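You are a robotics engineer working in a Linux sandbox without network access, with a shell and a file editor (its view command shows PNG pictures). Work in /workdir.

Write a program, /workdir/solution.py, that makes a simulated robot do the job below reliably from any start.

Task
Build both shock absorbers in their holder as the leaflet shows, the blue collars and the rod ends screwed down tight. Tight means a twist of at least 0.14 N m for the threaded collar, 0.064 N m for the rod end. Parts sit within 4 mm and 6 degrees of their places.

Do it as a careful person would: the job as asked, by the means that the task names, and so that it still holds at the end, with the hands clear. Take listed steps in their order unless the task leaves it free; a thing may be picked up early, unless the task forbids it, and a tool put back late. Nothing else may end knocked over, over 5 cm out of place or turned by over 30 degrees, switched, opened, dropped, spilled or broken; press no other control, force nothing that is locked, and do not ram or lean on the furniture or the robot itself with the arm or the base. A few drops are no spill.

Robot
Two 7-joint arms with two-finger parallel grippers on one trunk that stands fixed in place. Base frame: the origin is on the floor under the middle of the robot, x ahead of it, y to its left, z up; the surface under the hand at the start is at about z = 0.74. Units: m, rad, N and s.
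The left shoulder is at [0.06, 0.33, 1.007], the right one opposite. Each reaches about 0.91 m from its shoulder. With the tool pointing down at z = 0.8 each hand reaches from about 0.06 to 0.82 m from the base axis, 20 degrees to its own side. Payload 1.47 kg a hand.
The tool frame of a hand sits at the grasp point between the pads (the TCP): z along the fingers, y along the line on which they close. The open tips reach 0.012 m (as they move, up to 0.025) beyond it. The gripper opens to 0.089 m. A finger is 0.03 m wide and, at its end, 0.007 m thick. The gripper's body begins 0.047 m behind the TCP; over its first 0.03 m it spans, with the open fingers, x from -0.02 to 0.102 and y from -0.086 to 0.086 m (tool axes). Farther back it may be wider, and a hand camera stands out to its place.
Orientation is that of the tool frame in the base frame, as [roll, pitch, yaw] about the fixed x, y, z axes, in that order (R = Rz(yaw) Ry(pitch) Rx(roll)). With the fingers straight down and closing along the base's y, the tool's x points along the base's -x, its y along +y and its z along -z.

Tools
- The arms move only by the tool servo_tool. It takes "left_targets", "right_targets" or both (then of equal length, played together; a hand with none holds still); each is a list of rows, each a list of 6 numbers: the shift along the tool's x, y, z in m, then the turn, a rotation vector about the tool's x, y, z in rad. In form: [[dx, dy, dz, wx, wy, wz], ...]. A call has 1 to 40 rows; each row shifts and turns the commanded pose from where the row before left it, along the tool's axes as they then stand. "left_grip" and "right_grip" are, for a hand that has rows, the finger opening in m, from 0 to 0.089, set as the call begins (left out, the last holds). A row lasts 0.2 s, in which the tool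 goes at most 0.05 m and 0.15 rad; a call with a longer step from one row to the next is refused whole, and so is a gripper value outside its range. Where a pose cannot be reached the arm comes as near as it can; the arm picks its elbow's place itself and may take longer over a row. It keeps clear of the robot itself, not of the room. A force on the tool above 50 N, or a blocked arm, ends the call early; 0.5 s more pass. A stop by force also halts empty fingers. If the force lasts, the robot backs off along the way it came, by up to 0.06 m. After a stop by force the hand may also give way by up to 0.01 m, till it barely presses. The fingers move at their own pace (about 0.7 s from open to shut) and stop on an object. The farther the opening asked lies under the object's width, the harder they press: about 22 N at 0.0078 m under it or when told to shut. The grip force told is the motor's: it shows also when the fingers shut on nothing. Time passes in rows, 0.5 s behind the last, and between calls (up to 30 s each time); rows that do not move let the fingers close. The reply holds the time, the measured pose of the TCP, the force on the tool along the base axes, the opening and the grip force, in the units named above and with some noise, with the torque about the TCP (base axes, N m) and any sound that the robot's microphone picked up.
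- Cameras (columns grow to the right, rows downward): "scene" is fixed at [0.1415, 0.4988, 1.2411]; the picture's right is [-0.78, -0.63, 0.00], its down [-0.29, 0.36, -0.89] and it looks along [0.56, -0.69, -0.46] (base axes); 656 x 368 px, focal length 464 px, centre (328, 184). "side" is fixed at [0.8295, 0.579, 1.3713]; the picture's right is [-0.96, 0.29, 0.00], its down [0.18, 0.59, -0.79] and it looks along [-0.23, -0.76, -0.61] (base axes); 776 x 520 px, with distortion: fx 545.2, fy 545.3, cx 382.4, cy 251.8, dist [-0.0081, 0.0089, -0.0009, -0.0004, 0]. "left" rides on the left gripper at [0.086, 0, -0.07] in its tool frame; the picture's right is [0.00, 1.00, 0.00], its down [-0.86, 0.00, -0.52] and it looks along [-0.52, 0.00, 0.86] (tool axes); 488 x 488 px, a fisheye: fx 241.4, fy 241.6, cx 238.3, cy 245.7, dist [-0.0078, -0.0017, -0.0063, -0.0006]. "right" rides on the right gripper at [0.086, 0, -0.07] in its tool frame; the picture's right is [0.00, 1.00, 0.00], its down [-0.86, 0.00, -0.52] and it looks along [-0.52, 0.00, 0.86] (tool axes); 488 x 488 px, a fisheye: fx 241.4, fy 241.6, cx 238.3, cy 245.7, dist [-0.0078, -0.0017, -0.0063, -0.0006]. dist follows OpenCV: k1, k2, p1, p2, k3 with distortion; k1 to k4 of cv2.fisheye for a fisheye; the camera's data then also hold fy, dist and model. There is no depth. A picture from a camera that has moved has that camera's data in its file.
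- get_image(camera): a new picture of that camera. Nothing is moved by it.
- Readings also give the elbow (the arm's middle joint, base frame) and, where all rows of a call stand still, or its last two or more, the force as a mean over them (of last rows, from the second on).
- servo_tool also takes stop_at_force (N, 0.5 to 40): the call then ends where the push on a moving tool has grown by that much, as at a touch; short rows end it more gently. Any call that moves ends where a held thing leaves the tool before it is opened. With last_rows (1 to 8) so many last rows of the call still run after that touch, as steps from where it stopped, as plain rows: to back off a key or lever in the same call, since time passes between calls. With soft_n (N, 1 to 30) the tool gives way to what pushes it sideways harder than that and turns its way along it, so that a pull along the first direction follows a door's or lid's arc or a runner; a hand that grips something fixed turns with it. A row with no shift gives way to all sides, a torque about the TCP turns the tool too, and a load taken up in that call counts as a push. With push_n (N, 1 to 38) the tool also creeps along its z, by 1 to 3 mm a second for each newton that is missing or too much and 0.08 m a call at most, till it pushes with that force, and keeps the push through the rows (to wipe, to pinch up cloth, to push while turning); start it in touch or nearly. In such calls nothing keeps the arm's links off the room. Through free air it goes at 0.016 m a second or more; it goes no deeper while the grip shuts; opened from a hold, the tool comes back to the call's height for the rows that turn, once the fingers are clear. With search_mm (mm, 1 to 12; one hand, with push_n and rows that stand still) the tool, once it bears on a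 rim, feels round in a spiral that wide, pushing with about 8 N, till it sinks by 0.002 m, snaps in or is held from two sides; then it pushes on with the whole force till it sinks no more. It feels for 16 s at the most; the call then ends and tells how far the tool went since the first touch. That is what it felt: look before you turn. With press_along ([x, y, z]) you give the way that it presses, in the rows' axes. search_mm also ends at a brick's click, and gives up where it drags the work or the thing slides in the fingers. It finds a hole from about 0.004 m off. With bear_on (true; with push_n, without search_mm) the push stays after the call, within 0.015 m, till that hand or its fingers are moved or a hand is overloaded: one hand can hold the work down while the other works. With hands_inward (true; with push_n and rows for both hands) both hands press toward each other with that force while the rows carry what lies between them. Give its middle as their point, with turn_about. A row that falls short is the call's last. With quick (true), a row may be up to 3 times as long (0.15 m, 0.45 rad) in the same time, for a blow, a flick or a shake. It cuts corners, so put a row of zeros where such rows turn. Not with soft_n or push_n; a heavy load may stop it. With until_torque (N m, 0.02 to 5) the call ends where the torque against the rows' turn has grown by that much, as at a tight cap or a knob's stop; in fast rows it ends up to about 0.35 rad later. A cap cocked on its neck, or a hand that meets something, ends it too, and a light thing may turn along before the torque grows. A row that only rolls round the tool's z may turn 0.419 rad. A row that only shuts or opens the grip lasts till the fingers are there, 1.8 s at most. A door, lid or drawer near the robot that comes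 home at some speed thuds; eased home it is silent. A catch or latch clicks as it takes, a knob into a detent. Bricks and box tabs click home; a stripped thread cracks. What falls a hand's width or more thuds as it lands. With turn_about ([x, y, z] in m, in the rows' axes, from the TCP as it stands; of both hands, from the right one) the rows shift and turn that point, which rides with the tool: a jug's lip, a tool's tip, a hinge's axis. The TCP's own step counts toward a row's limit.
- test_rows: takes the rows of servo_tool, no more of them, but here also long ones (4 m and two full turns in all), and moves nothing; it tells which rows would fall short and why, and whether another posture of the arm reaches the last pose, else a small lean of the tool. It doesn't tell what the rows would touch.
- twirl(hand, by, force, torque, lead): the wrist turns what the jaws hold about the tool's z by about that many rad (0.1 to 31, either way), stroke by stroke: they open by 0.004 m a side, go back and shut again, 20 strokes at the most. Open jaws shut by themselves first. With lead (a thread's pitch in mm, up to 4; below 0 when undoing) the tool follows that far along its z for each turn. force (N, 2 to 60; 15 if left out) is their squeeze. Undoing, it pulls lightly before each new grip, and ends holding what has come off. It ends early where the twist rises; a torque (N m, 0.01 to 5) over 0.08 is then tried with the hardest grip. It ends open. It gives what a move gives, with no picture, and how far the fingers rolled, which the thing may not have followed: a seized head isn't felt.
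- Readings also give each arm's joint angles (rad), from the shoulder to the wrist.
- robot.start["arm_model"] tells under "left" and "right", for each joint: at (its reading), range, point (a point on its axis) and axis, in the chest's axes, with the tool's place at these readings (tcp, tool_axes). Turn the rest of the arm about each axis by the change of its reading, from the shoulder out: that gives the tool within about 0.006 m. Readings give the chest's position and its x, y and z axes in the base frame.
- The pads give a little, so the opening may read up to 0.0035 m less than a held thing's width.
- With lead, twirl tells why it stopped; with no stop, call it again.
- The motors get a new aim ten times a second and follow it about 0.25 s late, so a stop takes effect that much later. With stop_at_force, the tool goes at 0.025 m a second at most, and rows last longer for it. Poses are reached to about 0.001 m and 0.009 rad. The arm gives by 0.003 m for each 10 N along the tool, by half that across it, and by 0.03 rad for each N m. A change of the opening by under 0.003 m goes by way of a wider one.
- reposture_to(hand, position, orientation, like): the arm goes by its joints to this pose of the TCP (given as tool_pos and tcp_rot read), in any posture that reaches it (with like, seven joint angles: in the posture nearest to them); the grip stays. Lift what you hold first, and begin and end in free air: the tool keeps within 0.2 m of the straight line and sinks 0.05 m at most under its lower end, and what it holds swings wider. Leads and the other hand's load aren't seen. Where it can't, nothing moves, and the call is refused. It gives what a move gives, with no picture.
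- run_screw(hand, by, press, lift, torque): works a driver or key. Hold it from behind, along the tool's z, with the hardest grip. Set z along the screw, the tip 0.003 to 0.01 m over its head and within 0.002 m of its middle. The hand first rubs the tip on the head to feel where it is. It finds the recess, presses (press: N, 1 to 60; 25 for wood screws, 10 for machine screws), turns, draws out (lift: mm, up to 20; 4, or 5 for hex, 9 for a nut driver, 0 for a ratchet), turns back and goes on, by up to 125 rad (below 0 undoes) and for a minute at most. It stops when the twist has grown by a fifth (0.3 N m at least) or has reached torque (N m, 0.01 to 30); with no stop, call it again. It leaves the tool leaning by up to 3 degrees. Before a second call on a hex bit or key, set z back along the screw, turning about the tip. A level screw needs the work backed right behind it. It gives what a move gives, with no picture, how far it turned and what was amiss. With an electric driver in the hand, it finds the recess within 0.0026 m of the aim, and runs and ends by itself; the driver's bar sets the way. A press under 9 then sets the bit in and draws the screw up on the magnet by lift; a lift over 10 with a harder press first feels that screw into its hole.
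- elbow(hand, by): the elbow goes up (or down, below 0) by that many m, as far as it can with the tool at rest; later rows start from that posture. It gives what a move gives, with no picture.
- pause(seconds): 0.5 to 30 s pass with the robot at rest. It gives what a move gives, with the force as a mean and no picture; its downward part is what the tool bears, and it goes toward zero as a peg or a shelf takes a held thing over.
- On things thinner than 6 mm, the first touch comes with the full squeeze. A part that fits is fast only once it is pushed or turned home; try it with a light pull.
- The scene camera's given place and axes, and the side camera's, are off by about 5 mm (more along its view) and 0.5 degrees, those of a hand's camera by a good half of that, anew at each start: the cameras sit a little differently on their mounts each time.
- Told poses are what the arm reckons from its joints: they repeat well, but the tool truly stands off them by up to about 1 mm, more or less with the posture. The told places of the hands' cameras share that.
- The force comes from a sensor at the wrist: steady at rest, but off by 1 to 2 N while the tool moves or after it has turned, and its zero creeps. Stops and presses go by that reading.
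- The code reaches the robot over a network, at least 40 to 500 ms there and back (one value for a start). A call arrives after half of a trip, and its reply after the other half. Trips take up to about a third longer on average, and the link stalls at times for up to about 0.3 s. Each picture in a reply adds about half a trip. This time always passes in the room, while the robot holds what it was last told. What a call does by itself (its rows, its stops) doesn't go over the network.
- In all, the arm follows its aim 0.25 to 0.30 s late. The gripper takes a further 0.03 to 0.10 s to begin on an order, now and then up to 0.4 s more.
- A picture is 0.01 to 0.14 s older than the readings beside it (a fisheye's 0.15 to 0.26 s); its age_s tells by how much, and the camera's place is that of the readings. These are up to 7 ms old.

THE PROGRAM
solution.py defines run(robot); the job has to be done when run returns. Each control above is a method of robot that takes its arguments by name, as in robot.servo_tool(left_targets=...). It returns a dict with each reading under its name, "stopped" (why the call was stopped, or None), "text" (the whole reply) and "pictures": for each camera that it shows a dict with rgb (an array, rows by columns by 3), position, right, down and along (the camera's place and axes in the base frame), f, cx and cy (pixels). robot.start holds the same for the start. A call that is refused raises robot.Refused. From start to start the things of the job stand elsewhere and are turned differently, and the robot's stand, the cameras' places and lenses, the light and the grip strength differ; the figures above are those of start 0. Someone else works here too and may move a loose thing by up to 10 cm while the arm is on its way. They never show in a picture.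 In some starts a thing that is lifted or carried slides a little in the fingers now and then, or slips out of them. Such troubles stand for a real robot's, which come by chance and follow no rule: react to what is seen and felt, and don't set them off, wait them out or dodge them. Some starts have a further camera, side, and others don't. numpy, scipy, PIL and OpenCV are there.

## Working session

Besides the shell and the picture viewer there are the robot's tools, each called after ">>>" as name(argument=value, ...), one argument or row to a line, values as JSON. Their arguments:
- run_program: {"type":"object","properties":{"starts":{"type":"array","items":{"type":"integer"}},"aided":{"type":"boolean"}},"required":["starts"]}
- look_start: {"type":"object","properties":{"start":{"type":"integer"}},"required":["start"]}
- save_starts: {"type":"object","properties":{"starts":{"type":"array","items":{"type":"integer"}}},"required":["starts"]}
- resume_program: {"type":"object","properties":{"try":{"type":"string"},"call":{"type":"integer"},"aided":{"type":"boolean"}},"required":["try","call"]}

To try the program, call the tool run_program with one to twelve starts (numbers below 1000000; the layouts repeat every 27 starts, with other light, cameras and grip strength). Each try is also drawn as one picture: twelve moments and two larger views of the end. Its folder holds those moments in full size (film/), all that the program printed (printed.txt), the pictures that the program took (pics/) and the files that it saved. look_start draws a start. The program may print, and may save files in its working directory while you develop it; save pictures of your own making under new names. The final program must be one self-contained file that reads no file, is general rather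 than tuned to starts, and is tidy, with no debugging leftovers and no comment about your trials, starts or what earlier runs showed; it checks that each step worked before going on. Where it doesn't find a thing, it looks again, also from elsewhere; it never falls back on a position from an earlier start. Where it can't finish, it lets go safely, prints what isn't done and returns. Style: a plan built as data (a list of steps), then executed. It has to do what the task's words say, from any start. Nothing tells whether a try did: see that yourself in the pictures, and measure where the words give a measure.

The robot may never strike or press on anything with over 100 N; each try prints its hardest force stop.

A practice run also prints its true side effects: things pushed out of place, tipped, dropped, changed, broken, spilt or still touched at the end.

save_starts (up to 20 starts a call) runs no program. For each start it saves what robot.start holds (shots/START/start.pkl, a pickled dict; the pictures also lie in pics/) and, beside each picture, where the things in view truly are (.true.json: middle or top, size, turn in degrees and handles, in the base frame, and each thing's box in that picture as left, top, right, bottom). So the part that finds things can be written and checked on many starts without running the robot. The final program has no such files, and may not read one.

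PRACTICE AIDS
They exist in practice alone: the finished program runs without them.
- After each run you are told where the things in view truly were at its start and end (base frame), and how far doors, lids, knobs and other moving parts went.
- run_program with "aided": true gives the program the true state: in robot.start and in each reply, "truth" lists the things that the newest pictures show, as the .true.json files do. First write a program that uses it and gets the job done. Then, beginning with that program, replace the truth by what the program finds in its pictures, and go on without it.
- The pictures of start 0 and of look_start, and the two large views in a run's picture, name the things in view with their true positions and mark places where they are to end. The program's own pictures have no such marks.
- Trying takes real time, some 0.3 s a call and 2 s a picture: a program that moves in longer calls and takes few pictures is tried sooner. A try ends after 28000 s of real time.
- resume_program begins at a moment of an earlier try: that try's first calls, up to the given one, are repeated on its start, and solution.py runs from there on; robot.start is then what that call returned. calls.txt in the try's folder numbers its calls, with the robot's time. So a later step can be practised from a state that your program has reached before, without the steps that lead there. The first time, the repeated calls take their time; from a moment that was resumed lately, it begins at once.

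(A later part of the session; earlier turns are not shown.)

>>> run_program(
  starts=[243,254,255,256,257,258,259,260,261,262,263,264],
)

```text
start 243: the program ran to its end; ended at 1390 s after 598 calls; force stops 0; side effects: none; picture: runs/048_start243/film.png
truly, at the start (base frame, m): shock body middle [0.711, 0.054, 0.762], turned -110.0 degrees; preload spacer middle [0.613, 0.204, 0.744], turned 114.0 degrees; bump stop middle [0.754, -0.077, 0.746], turned -107.0 degrees; coil spring middle [0.776, -0.194, 0.777], turned 152.0 degrees; spring cup middle [0.768, -0.136, 0.746], turned -163.0 degrees; shock body middle [0.683, -0.274, 0.762], turned -94.0 degrees; preload spacer middle [0.712, -0.393, 0.744], turned 88.0 degrees; bump stop middle [0.636, -0.356, 0.746], turned 178.0 degrees; coil spring middle [0.507, -0.209, 0.777], turned 133.0 degrees; spring cup middle [0.708, -0.482, 0.746], turned 76.0 degrees; threaded collar middle [0.552, -0.054, 0.744], turned -106.0 degrees; rod end middle [0.717, 0.226, 0.756], turned -29.0 degrees; threaded collar middle [0.622, -0.147, 0.744], turned 53.0 degrees; rod end middle [0.532, -0.267, 0.756], turned 53.0 degrees; shock rest middle [0.698, 0.059, 0.752], turned -110.0 degrees; speed controller middle [0.63, 0.3, 0.75], turned -90.0 degrees
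truly, at the end (base frame, m): shock body middle [0.68, -0.068, 0.812], turned 88.0 degrees; preload spacer middle [0.68, -0.068, 0.784], turned 146.0 degrees; bump stop middle [0.68, -0.068, 0.839], turned -90.0 degrees; coil spring middle [0.68, -0.151, 0.826], turned 78.0 degrees; spring cup middle [0.68, -0.068, 0.865], turned -54.0 degrees; shock body middle [0.68, -0.152, 0.812], turned 87.0 degrees; preload spacer middle [0.68, -0.152, 0.784], turned -122.0 degrees; bump stop middle [0.68, -0.152, 0.839], turned 0.0 degrees; coil spring middle [0.68, -0.067, 0.826], turned 167.0 degrees; spring cup middle [0.68, -0.152, 0.865], turned 92.0 degrees; threaded collar middle [0.68, -0.068, 0.776], turned -53.0 degrees; rod end middle [0.68, -0.068, 0.888], turned -68.0 degrees; threaded collar middle [0.68, -0.152, 0.776], turned 146.0 degrees; rod end middle [0.68, -0.152, 0.888], turned 121.0 degrees; post collar middle [0.575, 0.355, 0.744], turned -90.0 degrees; speed controller middle [0.63, 0.3, 0.75], turned -90.0 degrees
Both shock absorbers are built.

start 254: the program ran to its end; ended at 1382 s after 587 calls; force stops 0; side effects: none; picture: runs/048_start254/film.png
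truly, at the start (base frame, m): shock body middle [0.586, 0.085, 0.762], turned -70.0 degrees; preload spacer middle [0.732, 0.109, 0.744], turned 49.0 degrees; bump stop middle [0.712, 0.032, 0.746], turned -87.0 degrees; coil spring middle [0.762, -0.098, 0.777], turned -5.0 degrees; spring cup middle [0.538, 0.193, 0.746], turned -83.0 degrees; shock body middle [0.593, -0.231, 0.762], turned -91.0 degrees; preload spacer middle [0.694, -0.263, 0.744], turned 100.0 degrees; bump stop middle [0.771, -0.157, 0.746], turned 179.0 degrees; coil spring middle [0.687, -0.131, 0.777], turned -9.0 degrees; spring cup middle [0.448, -0.156, 0.746], turned -128.0 degrees; threaded collar middle [0.585, 0.295, 0.744], turned -25.0 degrees; rod end middle [0.728, -0.027, 0.756], turned -78.0 degrees; threaded collar middle [0.471, -0.037, 0.744], turned -89.0 degrees; rod end middle [0.783, -0.262, 0.756], turned -16.0 degrees; shock rest middle [0.579, -0.23, 0.752], turned -91.0 degrees; peg block middle [0.74, -0.322, 0.746], turned -90.0 degrees
truly, at the end (base frame, m): shock body middle [0.63, -0.018, 0.812], turned 87.0 degrees; preload spacer middle [0.63, -0.018, 0.784], turned 35.0 degrees; bump stop middle [0.63, -0.018, 0.839], turned -99.0 degrees; coil spring middle [0.629, -0.103, 0.826], turned -128.0 degrees; spring cup middle [0.63, -0.018, 0.865], turned -40.0 degrees; shock body middle [0.63, -0.102, 0.812], turned 87.0 degrees; preload spacer middle [0.63, -0.101, 0.784], turned 117.0 degrees; bump stop middle [0.63, -0.102, 0.839], turned 58.0 degrees; coil spring middle [0.629, -0.017, 0.826], turned 80.0 degrees; spring cup middle [0.63, -0.102, 0.865], turned -82.0 degrees; threaded collar middle [0.63, -0.018, 0.776], turned 157.0 degrees;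 rod end middle [0.63, -0.018, 0.888], turned -53.0 degrees; threaded collar middle [0.63, -0.102, 0.776], turned 68.0 degrees; rod end middle [0.63, -0.102, 0.888], turned -58.0 degrees; post collar middle [0.525, 0.405, 0.744], turned -90.0 degrees; narrow foam wheel middle [0.565, 0.455, 0.765], turned 0.0 degrees
start the right rod end: the rod end sits badly in the fingers
Both shock absorbers are built.

start 255: the program ran to its end; ended at 1528 s after 580 calls; force stops 2, the hardest at 50 N; side effects: none; picture: runs/048_start255/film.png
truly, at the start (base frame, m): shock body middle [0.514, 0.072, 0.762], turned -96.0 degrees; preload spacer middle [0.536, 0.208, 0.744], turned -177.0 degrees; bump stop middle [0.533, 0.131, 0.746], turned 84.0 degrees; coil spring middle [0.633, 0.197, 0.777], turned -6.0 degrees; spring cup middle [0.541, -0.118, 0.746], turned -36.0 degrees; shock body middle [0.57, -0.18, 0.762], turned -87.0 degrees; preload spacer middle [0.662, -0.273, 0.744], turned -113.0 degrees; bump stop middle [0.668, -0.193, 0.746], turned 14.0 degrees; coil spring middle [0.701, 0.0, 0.777], turned 147.0 degrees; spring cup middle [0.697, -0.094, 0.746], turned 110.0 degrees; threaded collar middle [0.664, 0.281, 0.744], turned 86.0 degrees; rod end middle [0.611, 0.243, 0.756], turned -130.0 degrees; threaded collar middle [0.591, -0.361, 0.744], turned 54.0 degrees; rod end middle [0.604, -0.074, 0.76], turned -175.0 degrees; shock rest middle [0.556, -0.18, 0.752], turned -87.0 degrees; peg block middle [0.74, -0.322, 0.746], turned -90.0 degrees
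truly, at the end (base frame, m): shock body middle [0.63, -0.018, 0.812], turned 86.0 degrees; preload spacer middle [0.63, -0.018, 0.784], turned -178.0 degrees; bump stop middle [0.63, -0.018, 0.839], turned 85.0 degrees; coil spring middle [0.63, -0.017, 0.826], turned 6.0 degrees; spring cup middle [0.629, -0.102, 0.865], turned 132.0 degrees; shock body middle [0.63, -0.102, 0.812], turned 88.0 degrees; preload spacer middle [0.63, -0.102, 0.784], turned -106.0 degrees; bump stop middle [0.63, -0.102, 0.839], turned -137.0 degrees; coil spring middle [0.629, -0.102, 0.826], turned 128.0 degrees; spring cup middle [0.63, -0.018, 0.865], turned -40.0 degrees; threaded collar middle [0.63, -0.018, 0.776], turned 87.0 degrees; rod end middle [0.63, -0.018, 0.888], turned 76.0 degrees; threaded collar middle [0.63, -0.102, 0.776], turned -122.0 degrees; rod end middle [0.63, -0.102, 0.888], turned -62.0 degrees; post collar middle [0.525, 0.405, 0.744], turned -90.0 degrees; narrow foam wheel middle [0.565, 0.455, 0.765], turned 0.0 degrees
fit the right preload spacer: the preload spacer has slipped out of the right hand
Both shock absorbers are built.

start 256: the program ran to its end; ended at 1297 s after 553 calls; force stops 2, the hardest at 50 N; side effects: none; picture: runs/048_start256/film.png
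truly, at the start (base frame, m): shock body middle [0.531, 0.044, 0.762], turned -69.0 degrees; preload spacer middle [0.724, 0.138, 0.744], turned 102.0 degrees; bump stop middle [0.828, 0.302, 0.746], turned 163.0 degrees; coil spring middle [0.668, 0.194, 0.777], turned 112.0 degrees; spring cup middle [0.612, 0.212, 0.746], turned -168.0 degrees; shock body middle [0.601, -0.196, 0.762], turned -104.0 degrees; preload spacer middle [0.731, -0.042, 0.744], turned -95.0 degrees; bump stop middle [0.607, -0.336, 0.746], turned 9.0 degrees; coil spring middle [0.569, -0.382, 0.777], turned 51.0 degrees; spring cup middle [0.451, -0.21, 0.746], turned -96.0 degrees; threaded collar middle [0.868, 0.245, 0.744], turned 162.0 degrees; rod end middle [0.519, 0.181, 0.756], turned -97.0 degrees; threaded collar middle [0.687, 0.058, 0.744], turned -74.0 degrees; rod end middle [0.697, -0.212, 0.756], turned 8.0 degrees; shock rest middle [0.587, -0.192, 0.752], turned -104.0 degrees; shock rest middle [0.518, 0.039, 0.752], turned -69.0 degrees
truly, at the end (base frame, m): shock body middle [0.63, -0.018, 0.812], turned 87.0 degrees; preload spacer middle [0.63, -0.018, 0.784], turned -13.0 degrees; bump stop middle [0.63, -0.018, 0.839], turned 131.0 degrees; coil spring middle [0.629, -0.019, 0.826], turned 117.0 degrees; spring cup middle [0.63, -0.018, 0.865], turned -153.0 degrees; shock body middle [0.63, -0.102, 0.812], turned 86.0 degrees; preload spacer middle [0.63, -0.102, 0.784], turned -110.0 degrees; bump stop middle [0.63, -0.102, 0.839], turned 164.0 degrees; coil spring middle [0.63, -0.101, 0.826], turned -121.0 degrees; spring cup middle [0.63, -0.101, 0.865], turned -64.0 degrees; threaded collar middle [0.63, -0.018, 0.776], turned 115.0 degrees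; rod end middle [0.63, -0.018, 0.888], turned 68.0 degrees; threaded collar middle [0.63, -0.102, 0.776], turned 54.0 degrees; rod end middle [0.63, -0.102, 0.888], turned 126.0 degrees; post collar middle [0.525, 0.405, 0.744], turned -90.0 degrees; narrow foam wheel middle [0.565, 0.455, 0.765], turned 0.0 degrees
tighten the left collar: the fingers came off the collar
Both shock absorbers are built.

start 257: the program ran to its end; ended at 1367 s after 564 calls; force stops 0; side effects: none; picture: runs/048_start257/film.png
truly, at the start (base frame, m): shock body middle [0.637, 0.076, 0.762], turned -81.0 degrees; preload spacer middle [0.729, -0.076, 0.744], turned -67.0 degrees; bump stop middle [0.84, 0.269, 0.746], turned -138.0 degrees; coil spring middle [0.635, 0.173, 0.777], turned -61.0 degrees; spring cup middle [0.565, -0.076, 0.746], turned -178.0 degrees; shock body middle [0.637, -0.235, 0.762], turned -77.0 degrees; preload spacer middle [0.536, -0.325, 0.744], turned 6.0 degrees; bump stop middle [0.557, -0.154, 0.746], turned -108.0 degrees; coil spring middle [0.7, 0.016, 0.777], turned -90.0 degrees; spring cup middle [0.661, -0.389, 0.746], turned -34.0 degrees; threaded collar middle [0.563, 0.154, 0.744], turned 52.0 degrees; rod end middle [0.701, 0.156, 0.756], turned 77.0 degrees; threaded collar middle [0.436, -0.304, 0.744], turned 113.0 degrees; rod end middle [0.62, -0.166, 0.756], turned -80.0 degrees; narrow foam wheel middle [0.565, 0.455, 0.765], turned 0.0 degrees; racing car chassis middle [0.626, 0.66, 0.792], turned -90.0 degrees
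truly, at the end (base frame, m): shock body middle [0.63, -0.018, 0.812], turned 88.0 degrees; preload spacer middle [0.63, -0.018, 0.784], turned -81.0 degrees; bump stop middle [0.63, -0.018, 0.839], turned 180.0 degrees; coil spring middle [0.631, -0.019, 0.826], turned -44.0 degrees; spring cup middle [0.63, -0.018, 0.865], turned 79.0 degrees; shock body middle [0.63, -0.102, 0.812], turned 87.0 degrees; preload spacer middle [0.63, -0.102, 0.784], turned -148.0 degrees; bump stop middle [0.63, -0.102, 0.839], turned -108.0 degrees; coil spring middle [0.63, -0.101, 0.826], turned -108.0 degrees; spring cup middle [0.63, -0.101, 0.865], turned 143.0 degrees; threaded collar middle [0.63, -0.018, 0.776], turned -81.0 degrees; rod end middle [0.63, -0.018, 0.888], turned 71.0 degrees; threaded collar middle [0.63, -0.102, 0.776], turned -34.0 degrees; rod end middle [0.63, -0.102, 0.888], turned -64.0 degrees; post collar middle [0.525, 0.405, 0.744], turned -90.0 degrees; narrow foam wheel middle [0.565, 0.455, 0.765], turned 0.0 degrees
Both shock absorbers are built.

start 258: the program ran to its end; ended at 1423 s after 600 calls; force stops 2, the hardest at 50 N; side effects: none; picture: runs/048_start258/film.png
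truly, at the start (base frame, m): shock body middle [0.546, 0.099, 0.762], turned -80.0 degrees; preload spacer middle [0.8, 0.224, 0.744], turned 43.0 degrees; bump stop middle [0.646, 0.16, 0.746], turned 173.0 degrees; coil spring middle [0.686, 0.068, 0.777], turned 173.0 degrees; spring cup middle [0.753, 0.059, 0.746], turned -5.0 degrees; shock body middle [0.528, -0.178, 0.762], turned -103.0 degrees; preload spacer middle [0.474, -0.089, 0.744], turned -110.0 degrees; bump stop middle [0.688, -0.274, 0.746], turned -73.0 degrees; coil spring middle [0.732, -0.028, 0.777], turned -81.0 degrees; spring cup middle [0.574, -0.369, 0.746], turned -52.0 degrees; threaded collar middle [0.627, 0.221, 0.744], turned -58.0 degrees; rod end middle [0.562, -0.056, 0.756], turned -22.0 degrees; threaded collar middle [0.743, -0.201, 0.744], turned 8.0 degrees; rod end middle [0.733, -0.129, 0.756], turned -4.0 degrees; shock rest middle [0.532, 0.096, 0.752], turned -80.0 degrees; speed controller middle [0.58, 0.35, 0.75], turned -90.0 degrees
truly, at the end (base frame, m): shock body middle [0.63, -0.018, 0.812], turned 90.0 degrees; preload spacer middle [0.63, -0.018, 0.784], turned -74.0 degrees; bump stop middle [0.63, -0.017, 0.839], turned 168.0 degrees; coil spring middle [0.629, -0.018, 0.826], turned -152.0 degrees; spring cup middle [0.63, -0.018, 0.865], turned -36.0 degrees; shock body middle [0.63, -0.102, 0.812], turned 88.0 degrees; preload spacer middle [0.631, -0.101, 0.784], turned 38.0 degrees; bump stop middle [0.63, -0.102, 0.839], turned -174.0 degrees; coil spring middle [0.631, -0.101, 0.826], turned -170.0 degrees; spring cup middle [0.63, -0.102, 0.865], turned 133.0 degrees; threaded collar middle [0.63, -0.018, 0.776], turned -102.0 degrees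; rod end middle [0.63, -0.018, 0.888], turned 90.0 degrees; threaded collar middle [0.63, -0.102, 0.776], turned 21.0 degrees; rod end middle [0.63, -0.102, 0.888], turned 127.0 degrees; speed controller middle [0.58, 0.35, 0.75], turned -90.0 degrees; shock rest middle [0.514, -0.175, 0.752], turned -103.0 degrees
fit the left collar: the threaded collar was missed by the fingers
Both shock absorbers are built.

start 259: the program ran to its end; ended at 1480 s after 542 calls; force stops 1, the hardest at 50 N; side effects: none; picture: runs/048_start259/film.png
truly, at the start (base frame, m): shock body middle [0.715, -0.033, 0.762], turned -85.0 degrees; preload spacer middle [0.452, -0.226, 0.744], turned 27.0 degrees; bump stop middle [0.616, -0.007, 0.746], turned -102.0 degrees; coil spring middle [0.699, -0.185, 0.777], turned -123.0 degrees; spring cup middle [0.688, 0.128, 0.746], turned -93.0 degrees; shock body middle [0.604, -0.332, 0.762], turned -83.0 degrees; preload spacer middle [0.75, -0.366, 0.744], turned -177.0 degrees; bump stop middle [0.705, -0.358, 0.746], turned -123.0 degrees; coil spring middle [0.723, -0.277, 0.777], turned -27.0 degrees; spring cup middle [0.562, -0.445, 0.746], turned -46.0 degrees; threaded collar middle [0.689, 0.048, 0.744], turned 161.0 degrees; rod end middle [0.711, -0.135, 0.756], turned 120.0 degrees; threaded collar middle [0.514, -0.524, 0.744], turned 142.0 degrees; rod end middle [0.491, -0.116, 0.756], turned 1.0 degrees; shock rest middle [0.59, -0.334, 0.752], turned -83.0 degrees; peg block middle [0.74, -0.422, 0.746], turned -90.0 degrees
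truly, at the end (base frame, m): shock body middle [0.63, -0.118, 0.812], turned 88.0 degrees; preload spacer middle [0.63, -0.118, 0.784], turned 60.0 degrees; bump stop middle [0.63, -0.118, 0.839], turned -85.0 degrees; coil spring middle [0.63, -0.119, 0.826], turned -60.0 degrees; spring cup middle [0.63, -0.118, 0.865], turned -139.0 degrees; shock body middle [0.63, -0.201, 0.812], turned 88.0 degrees; preload spacer middle [0.63, -0.202, 0.784], turned -133.0 degrees; bump stop middle [0.63, -0.202, 0.839], turned 116.0 degrees; coil spring middle [0.63, -0.201, 0.826], turned 158.0 degrees; spring cup middle [0.63, -0.202, 0.865], turned 120.0 degrees; threaded collar middle [0.63, -0.118, 0.776], turned 42.0 degrees; rod end middle [0.63, -0.201, 0.888], turned 115.0 degrees; threaded collar middle [0.63, -0.201, 0.776], turned 8.0 degrees; rod end middle [0.63, -0.118, 0.888], turned -51.0 degrees; shock rest middle [0.59, -0.334, 0.752], turned -83.0 degrees; speed controller middle [0.58, 0.25, 0.75], turned -90.0 degrees
Both shock absorbers are built.

start 260: the program ran to its end; ended at 1401 s after 578 calls; force stops 1, the hardest at 50 N; side effects: none; picture: runs/048_start260/film.png
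truly, at the start (base frame, m): shock body middle [0.56, 0.092, 0.762], turned -88.0 degrees; preload spacer middle [0.827, 0.282, 0.744], turned 42.0 degrees; bump stop middle [0.679, 0.073, 0.746], turned -27.0 degrees; coil spring middle [0.717, 0.281, 0.777], turned 78.0 degrees; spring cup middle [0.568, 0.003, 0.746], turned 145.0 degrees; shock body middle [0.627, -0.187, 0.762], turned -90.0 degrees; preload spacer middle [0.442, -0.218, 0.744], turned -35.0 degrees; bump stop middle [0.537, -0.14, 0.746], turned 89.0 degrees; coil spring middle [0.681, 0.118, 0.777], turned -15.0 degrees; spring cup middle [0.614, -0.267, 0.746], turned 177.0 degrees; threaded collar middle [0.681, 0.205, 0.744], turned 126.0 degrees; rod end middle [0.446, 0.073, 0.756], turned 148.0 degrees; threaded collar middle [0.719, -0.103, 0.744], turned 101.0 degrees; rod end middle [0.495, -0.12, 0.756], turned 121.0 degrees; shock rest middle [0.546, 0.092, 0.752], turned -88.0 degrees; shock rest middle [0.613, -0.187, 0.752], turned -90.0 degrees
truly, at the end (base frame, m): shock body middle [0.63, -0.017, 0.812], turned 87.0 degrees; preload spacer middle [0.63, -0.017, 0.784], turned 20.0 degrees; bump stop middle [0.63, -0.018, 0.839], turned 31.0 degrees; coil spring middle [0.629, -0.017, 0.826], turned 59.0 degrees; spring cup middle [0.63, -0.017, 0.865], turned 123.0 degrees; shock body middle [0.63, -0.102, 0.812], turned 87.0 degrees; preload spacer middle [0.63, -0.102, 0.784], turned -53.0 degrees; bump stop middle [0.631, -0.102, 0.839], turned 26.0 degrees; coil spring middle [0.631, -0.102, 0.826], turned -17.0 degrees; spring cup middle [0.631, -0.102, 0.865], turned 174.0 degrees; threaded collar middle [0.63, -0.017, 0.776], turned 87.0 degrees; rod end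 middle [0.63, -0.017, 0.888], turned 64.0 degrees; threaded collar middle [0.63, -0.102, 0.776], turned 89.0 degrees; rod end middle [0.63, -0.102, 0.888], turned 178.0 degrees; post collar middle [0.525, 0.405, 0.744], turned -90.0 degrees; narrow foam wheel middle [0.565, 0.455, 0.765], turned 0.0 degrees
fit the right preload spacer: the preload spacer is no longer where it was
Both shock absorbers are built.

start 261: the program ran to its end; ended at 1383 s after 565 calls; force stops 1, the hardest at 50 N; side effects: none; picture: runs/048_start261/film.png
truly, at the start (base frame, m): shock body middle [0.645, 0.094, 0.762], turned -111.0 degrees; preload spacer middle [0.562, 0.288, 0.744], turned -143.0 degrees; bump stop middle [0.453, 0.029, 0.746], turned -100.0 degrees; coil spring middle [0.839, 0.29, 0.777], turned 30.0 degrees; spring cup middle [0.537, 0.142, 0.746], turned 45.0 degrees; shock body middle [0.549, -0.173, 0.762], turned -105.0 degrees; preload spacer middle [0.551, -0.062, 0.744], turned -22.0 degrees; bump stop middle [0.695, -0.179, 0.746], turned 174.0 degrees; coil spring middle [0.677, -0.133, 0.777], turned -50.0 degrees; spring cup middle [0.47, -0.063, 0.746], turned 139.0 degrees; threaded collar middle [0.651, 0.211, 0.744], turned -133.0 degrees; rod end middle [0.634, -0.064, 0.76], turned -18.0 degrees; threaded collar middle [0.668, -0.262, 0.744], turned 0.0 degrees; rod end middle [0.596, -0.278, 0.756], turned -135.0 degrees; shock rest middle [0.536, -0.169, 0.752], turned -105.0 degrees; speed controller middle [0.58, 0.35, 0.75], turned -90.0 degrees
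truly, at the end (base frame, m): shock body middle [0.63, -0.018, 0.812], turned 86.0 degrees; preload spacer middle [0.63, -0.017, 0.784], turned -110.0 degrees; bump stop middle [0.63, -0.018, 0.839], turned -47.0 degrees; coil spring middle [0.63, -0.019, 0.826], turned -15.0 degrees; spring cup middle [0.63, -0.018, 0.865], turned 75.0 degrees; shock body middle [0.63, -0.102, 0.812], turned 87.0 degrees; preload spacer middle [0.63, -0.102, 0.784], turned -29.0 degrees; bump stop middle [0.63, -0.102, 0.839], turned 43.0 degrees; coil spring middle [0.629, -0.103, 0.826], turned -152.0 degrees; spring cup middle [0.63, -0.102, 0.865], turned -87.0 degrees; threaded collar middle [0.63, -0.018, 0.776], turned -131.0 degrees; rod end middle [0.63, -0.018, 0.888], turned 132.0 degrees; threaded collar middle [0.63, -0.102, 0.776], turned -8.0 degrees; rod end middle [0.63, -0.102, 0.888], turned 111.0 degrees; post collar middle [0.525, 0.405, 0.744], turned -90.0 degrees; narrow foam wheel middle [0.565, 0.455, 0.765], turned 0.0 degrees
fit the left spring cup: the spring cup is no longer where it was
Both shock absorbers are built.

start 262: the program ran to its end; ended at 1573 s after 643 calls; force stops 1, the hardest at 50 N; side effects: none; picture: runs/048_start262/film.png
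truly, at the start (base frame, m): shock body middle [0.656, 0.059, 0.762], turned -97.0 degrees; preload spacer middle [0.518, -0.079, 0.744], turned -54.0 degrees; bump stop middle [0.665, 0.239, 0.746], turned -100.0 degrees; coil spring middle [0.72, -0.145, 0.777], turned -83.0 degrees; spring cup middle [0.491, 0.261, 0.746], turned 121.0 degrees; shock body middle [0.62, -0.206, 0.762], turned -111.0 degrees; preload spacer middle [0.701, -0.047, 0.744], turned -164.0 degrees; bump stop middle [0.452, -0.075, 0.746], turned -68.0 degrees; coil spring middle [0.458, -0.311, 0.777], turned 53.0 degrees; spring cup middle [0.757, -0.236, 0.746], turned 49.0 degrees; threaded collar middle [0.584, 0.202, 0.744], turned 115.0 degrees; rod end middle [0.74, 0.011, 0.756], turned 166.0 degrees; threaded collar middle [0.445, -0.182, 0.744], turned 157.0 degrees; rod end middle [0.812, -0.307, 0.756], turned -176.0 degrees; shock rest middle [0.642, 0.06, 0.752], turned -97.0 degrees; shock rest middle [0.607, -0.201, 0.752], turned -111.0 degrees
truly, at the end (base frame, m): shock body middle [0.63, -0.018, 0.812], turned 87.0 degrees; preload spacer middle [0.63, -0.102, 0.784], turned 75.0 degrees; bump stop middle [0.629, -0.018, 0.839], turned -99.0 degrees; coil spring middle [0.629, -0.018, 0.826], turned -3.0 degrees; spring cup middle [0.63, -0.018, 0.865], turned 172.0 degrees; shock body middle [0.63, -0.102, 0.812], turned 88.0 degrees; preload spacer middle [0.63, -0.018, 0.784], turned 155.0 degrees; bump stop middle [0.63, -0.102, 0.839], turned -170.0 degrees; coil spring middle [0.629, -0.103, 0.826], turned -94.0 degrees; spring cup middle [0.63, -0.103, 0.865], turned -65.0 degrees; threaded collar middle [0.63, -0.018, 0.776], turned 165.0 degrees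; rod end middle [0.63, -0.018, 0.888], turned 126.0 degrees; threaded collar middle [0.63, -0.102, 0.776], turned -69.0 degrees; rod end middle [0.63, -0.102, 0.888], turned -40.0 degrees; post collar middle [0.525, 0.405, 0.744], turned -90.0 degrees; narrow foam wheel middle [0.565, 0.455, 0.765], turned 0.0 degrees
fit the left collar: the threaded collar did not go down
Both shock absorbers are built.

start 263: the program ran to its end; ended at 1466 s after 538 calls; force stops 2, the hardest at 50 N; side effects: none; picture: runs/048_start263/film.png
truly, at the start (base frame, m): shock body middle [0.71, 0.057, 0.762], turned -102.0 degrees; preload spacer middle [0.734, -0.005, 0.744], turned 178.0 degrees; bump stop middle [0.593, 0.151, 0.746], turned 106.0 degrees; coil spring middle [0.657, 0.133, 0.777], turned 97.0 degrees; spring cup middle [0.503, 0.231, 0.746], turned -145.0 degrees; shock body middle [0.614, -0.207, 0.762], turned -90.0 degrees; preload spacer middle [0.508, -0.019, 0.744], turned 175.0 degrees; bump stop middle [0.564, -0.381, 0.746], turned -23.0 degrees; coil spring middle [0.506, -0.373, 0.777], turned -16.0 degrees; spring cup middle [0.424, -0.146, 0.746], turned 116.0 degrees; threaded collar middle [0.518, 0.112, 0.744], turned 149.0 degrees; rod end middle [0.733, 0.275, 0.756], turned 100.0 degrees; threaded collar middle [0.726, -0.236, 0.744], turned -52.0 degrees; rod end middle [0.624, -0.293, 0.756], turned -141.0 degrees; speed controller middle [0.58, 0.35, 0.75], turned -90.0 degrees; post collar middle [0.525, 0.405, 0.744], turned -90.0 degrees
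truly, at the end (base frame, m): shock body middle [0.63, -0.018, 0.812], turned 87.0 degrees; preload spacer middle [0.63, -0.018, 0.784], turned 165.0 degrees; bump stop middle [0.63, -0.018, 0.839], turned 138.0 degrees; coil spring middle [0.63, -0.019, 0.826], turned 172.0 degrees; spring cup middle [0.63, -0.018, 0.865], turned 34.0 degrees; shock body middle [0.63, -0.102, 0.812], turned 86.0 degrees; preload spacer middle [0.63, -0.102, 0.784], turned -22.0 degrees; bump stop middle [0.63, -0.102, 0.839], turned 163.0 degrees; coil spring middle [0.63, -0.101, 0.826], turned -143.0 degrees; spring cup middle [0.63, -0.102, 0.865], turned 168.0 degrees; threaded collar middle [0.63, -0.018, 0.776], turned -142.0 degrees; rod end middle [0.63, -0.018, 0.888], turned -107.0 degrees; threaded collar middle [0.63, -0.102, 0.776], turned -40.0 degrees; rod end middle [0.63, -0.102, 0.888], turned 77.0 degrees; post collar middle [0.525, 0.405, 0.744], turned -90.0 degrees; narrow foam wheel middle [0.565, 0.455, 0.765], turned 0.0 degrees
Both shock absorbers are built.

start 264: the program ran to its end; ended at 1559 s after 579 calls; force stops 0; side effects: none; picture: runs/048_start264/film.png
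truly, at the start (base frame, m): shock body middle [0.632, 0.011, 0.762], turned -65.0 degrees; preload spacer middle [0.465, -0.024, 0.744], turned 119.0 degrees; bump stop middle [0.559, -0.065, 0.746], turned -32.0 degrees; coil spring middle [0.573, 0.214, 0.777], turned -142.0 degrees; spring cup middle [0.505, -0.118, 0.746], turned 118.0 degrees; shock body middle [0.643, -0.233, 0.762], turned -81.0 degrees; preload spacer middle [0.727, -0.115, 0.744], turned -41.0 degrees; bump stop middle [0.619, -0.467, 0.746], turned 2.0 degrees; coil spring middle [0.711, -0.175, 0.777], turned 178.0 degrees; spring cup middle [0.534, -0.267, 0.746], turned 84.0 degrees; threaded collar middle [0.735, -0.023, 0.744], turned 92.0 degrees; rod end middle [0.643, -0.125, 0.76], turned 142.0 degrees; threaded collar middle [0.54, -0.444, 0.744], turned 27.0 degrees; rod end middle [0.642, -0.396, 0.756], turned 68.0 degrees; shock rest middle [0.62, 0.005, 0.752], turned -65.0 degrees; shock rest middle [0.63, -0.235, 0.752], turned -81.0 degrees
truly, at the end (base frame, m): shock body middle [0.63, -0.068, 0.812], turned 87.0 degrees; preload spacer middle [0.63, -0.068, 0.784], turned -179.0 degrees; bump stop middle [0.63, -0.068, 0.839], turned -153.0 degrees; coil spring middle [0.631, -0.068, 0.826], turned -112.0 degrees; spring cup middle [0.63, -0.068, 0.865], turned 150.0 degrees; shock body middle [0.63, -0.152, 0.812], turned 86.0 degrees; preload spacer middle [0.63, -0.152, 0.784], turned 169.0 degrees; bump stop middle [0.63, -0.152, 0.839], turned -180.0 degrees; coil spring middle [0.63, -0.151, 0.826], turned 6.0 degrees; spring cup middle [0.63, -0.152, 0.865], turned -77.0 degrees; threaded collar middle [0.63, -0.068, 0.776], turned 79.0 degrees;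 rod end middle [0.63, -0.068, 0.888], turned 124.0 degrees; threaded collar middle [0.63, -0.152, 0.776], turned -117.0 degrees; rod end middle [0.63, -0.152, 0.888], turned -159.0 degrees; speed controller middle [0.58, 0.3, 0.75], turned -90.0 degrees; flat battery middle [0.64, 0.385, 0.749], turned -90.0 degrees
fit the right preload spacer: the preload spacer sits badly in the fingers
fit the right spring cup: the spring cup is no longer where it was
Both shock absorbers are built.
```

```bash
cd /workdir && cmp solution.py runs/048_start264/solution.py && echo same; grep -n -i "#.*start [0-9]\|trial\|debug\|truth" solution.py | head; ./py - <<'EOF'
import cv2,glob,numpy as np
ims=[]
for d in sorted(glob.glob('runs/048_*')):
    im=cv2.imread(sorted(glob.glob(d+'/film/*.png'))[-1]); h,w=im.shape[:2]
    im=cv2.resize(im[int(.1*h):,:int(.72*w)],(440,310),interpolation=cv2.INTER_AREA); cv2.putText(im,d[-3:],(4,18),0,0.6,(0,255,255),2); ims.append(im)
cv2.imwrite('tmp/end048.png',np.vstack([np.hstack(ims[i:i+4]) for i in range(0,12,4)]))
EOF
```

```text
same
```

View /workdir/tmp/end048.png

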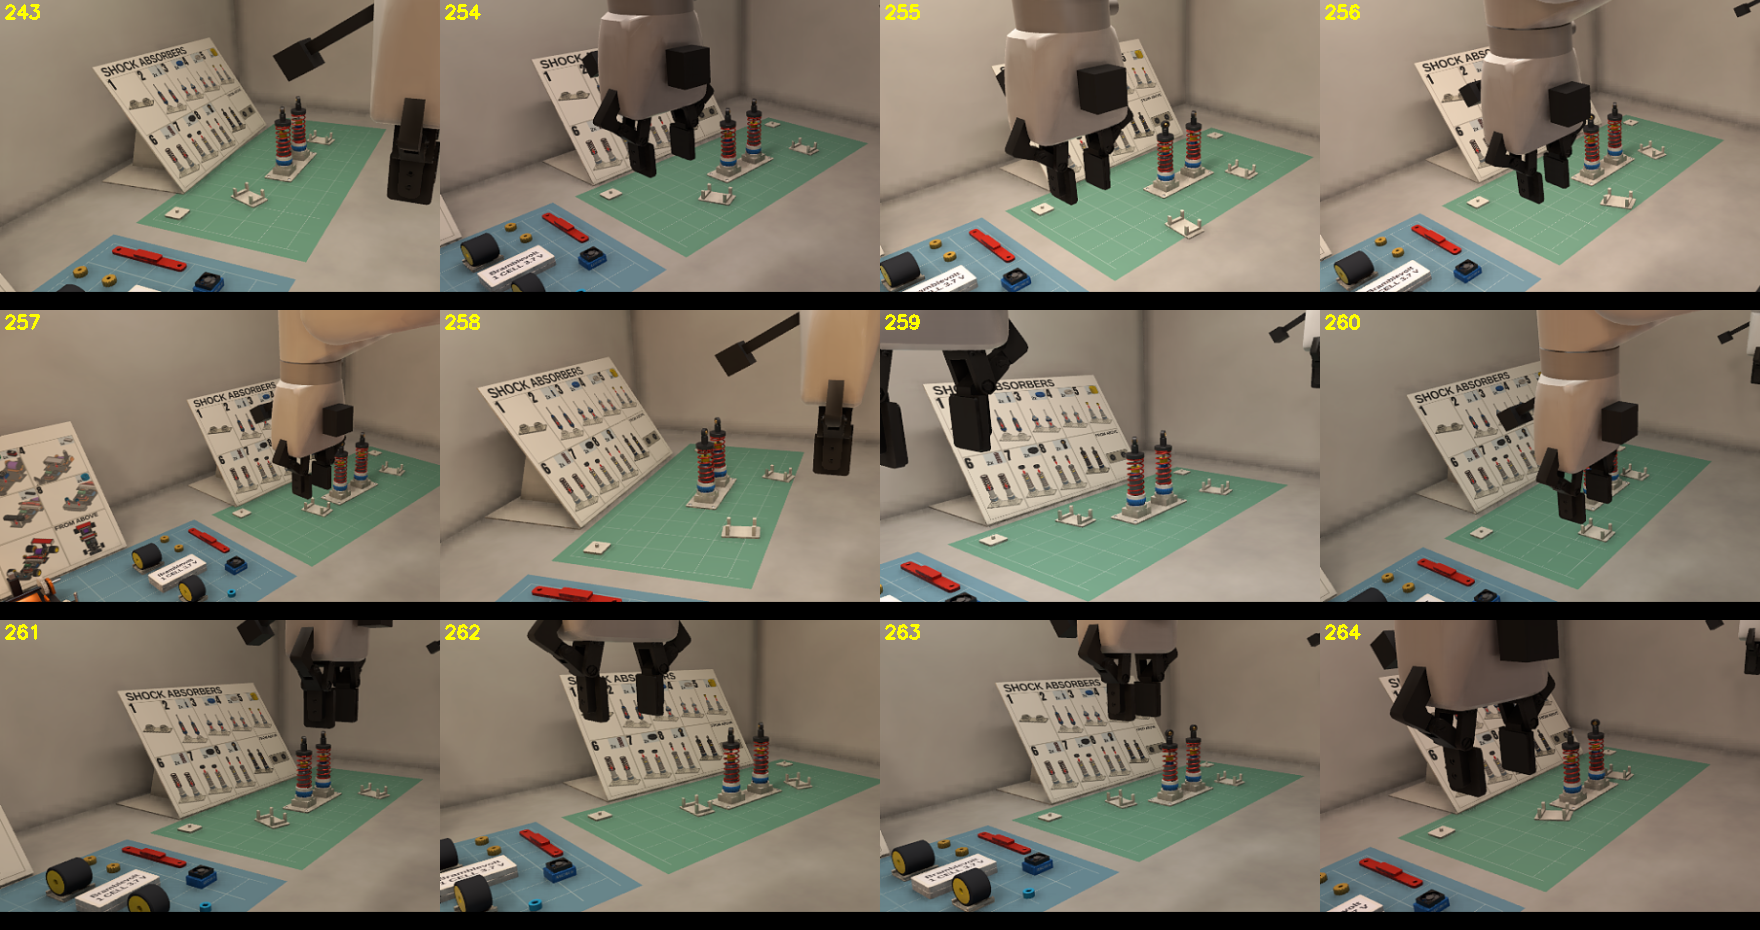

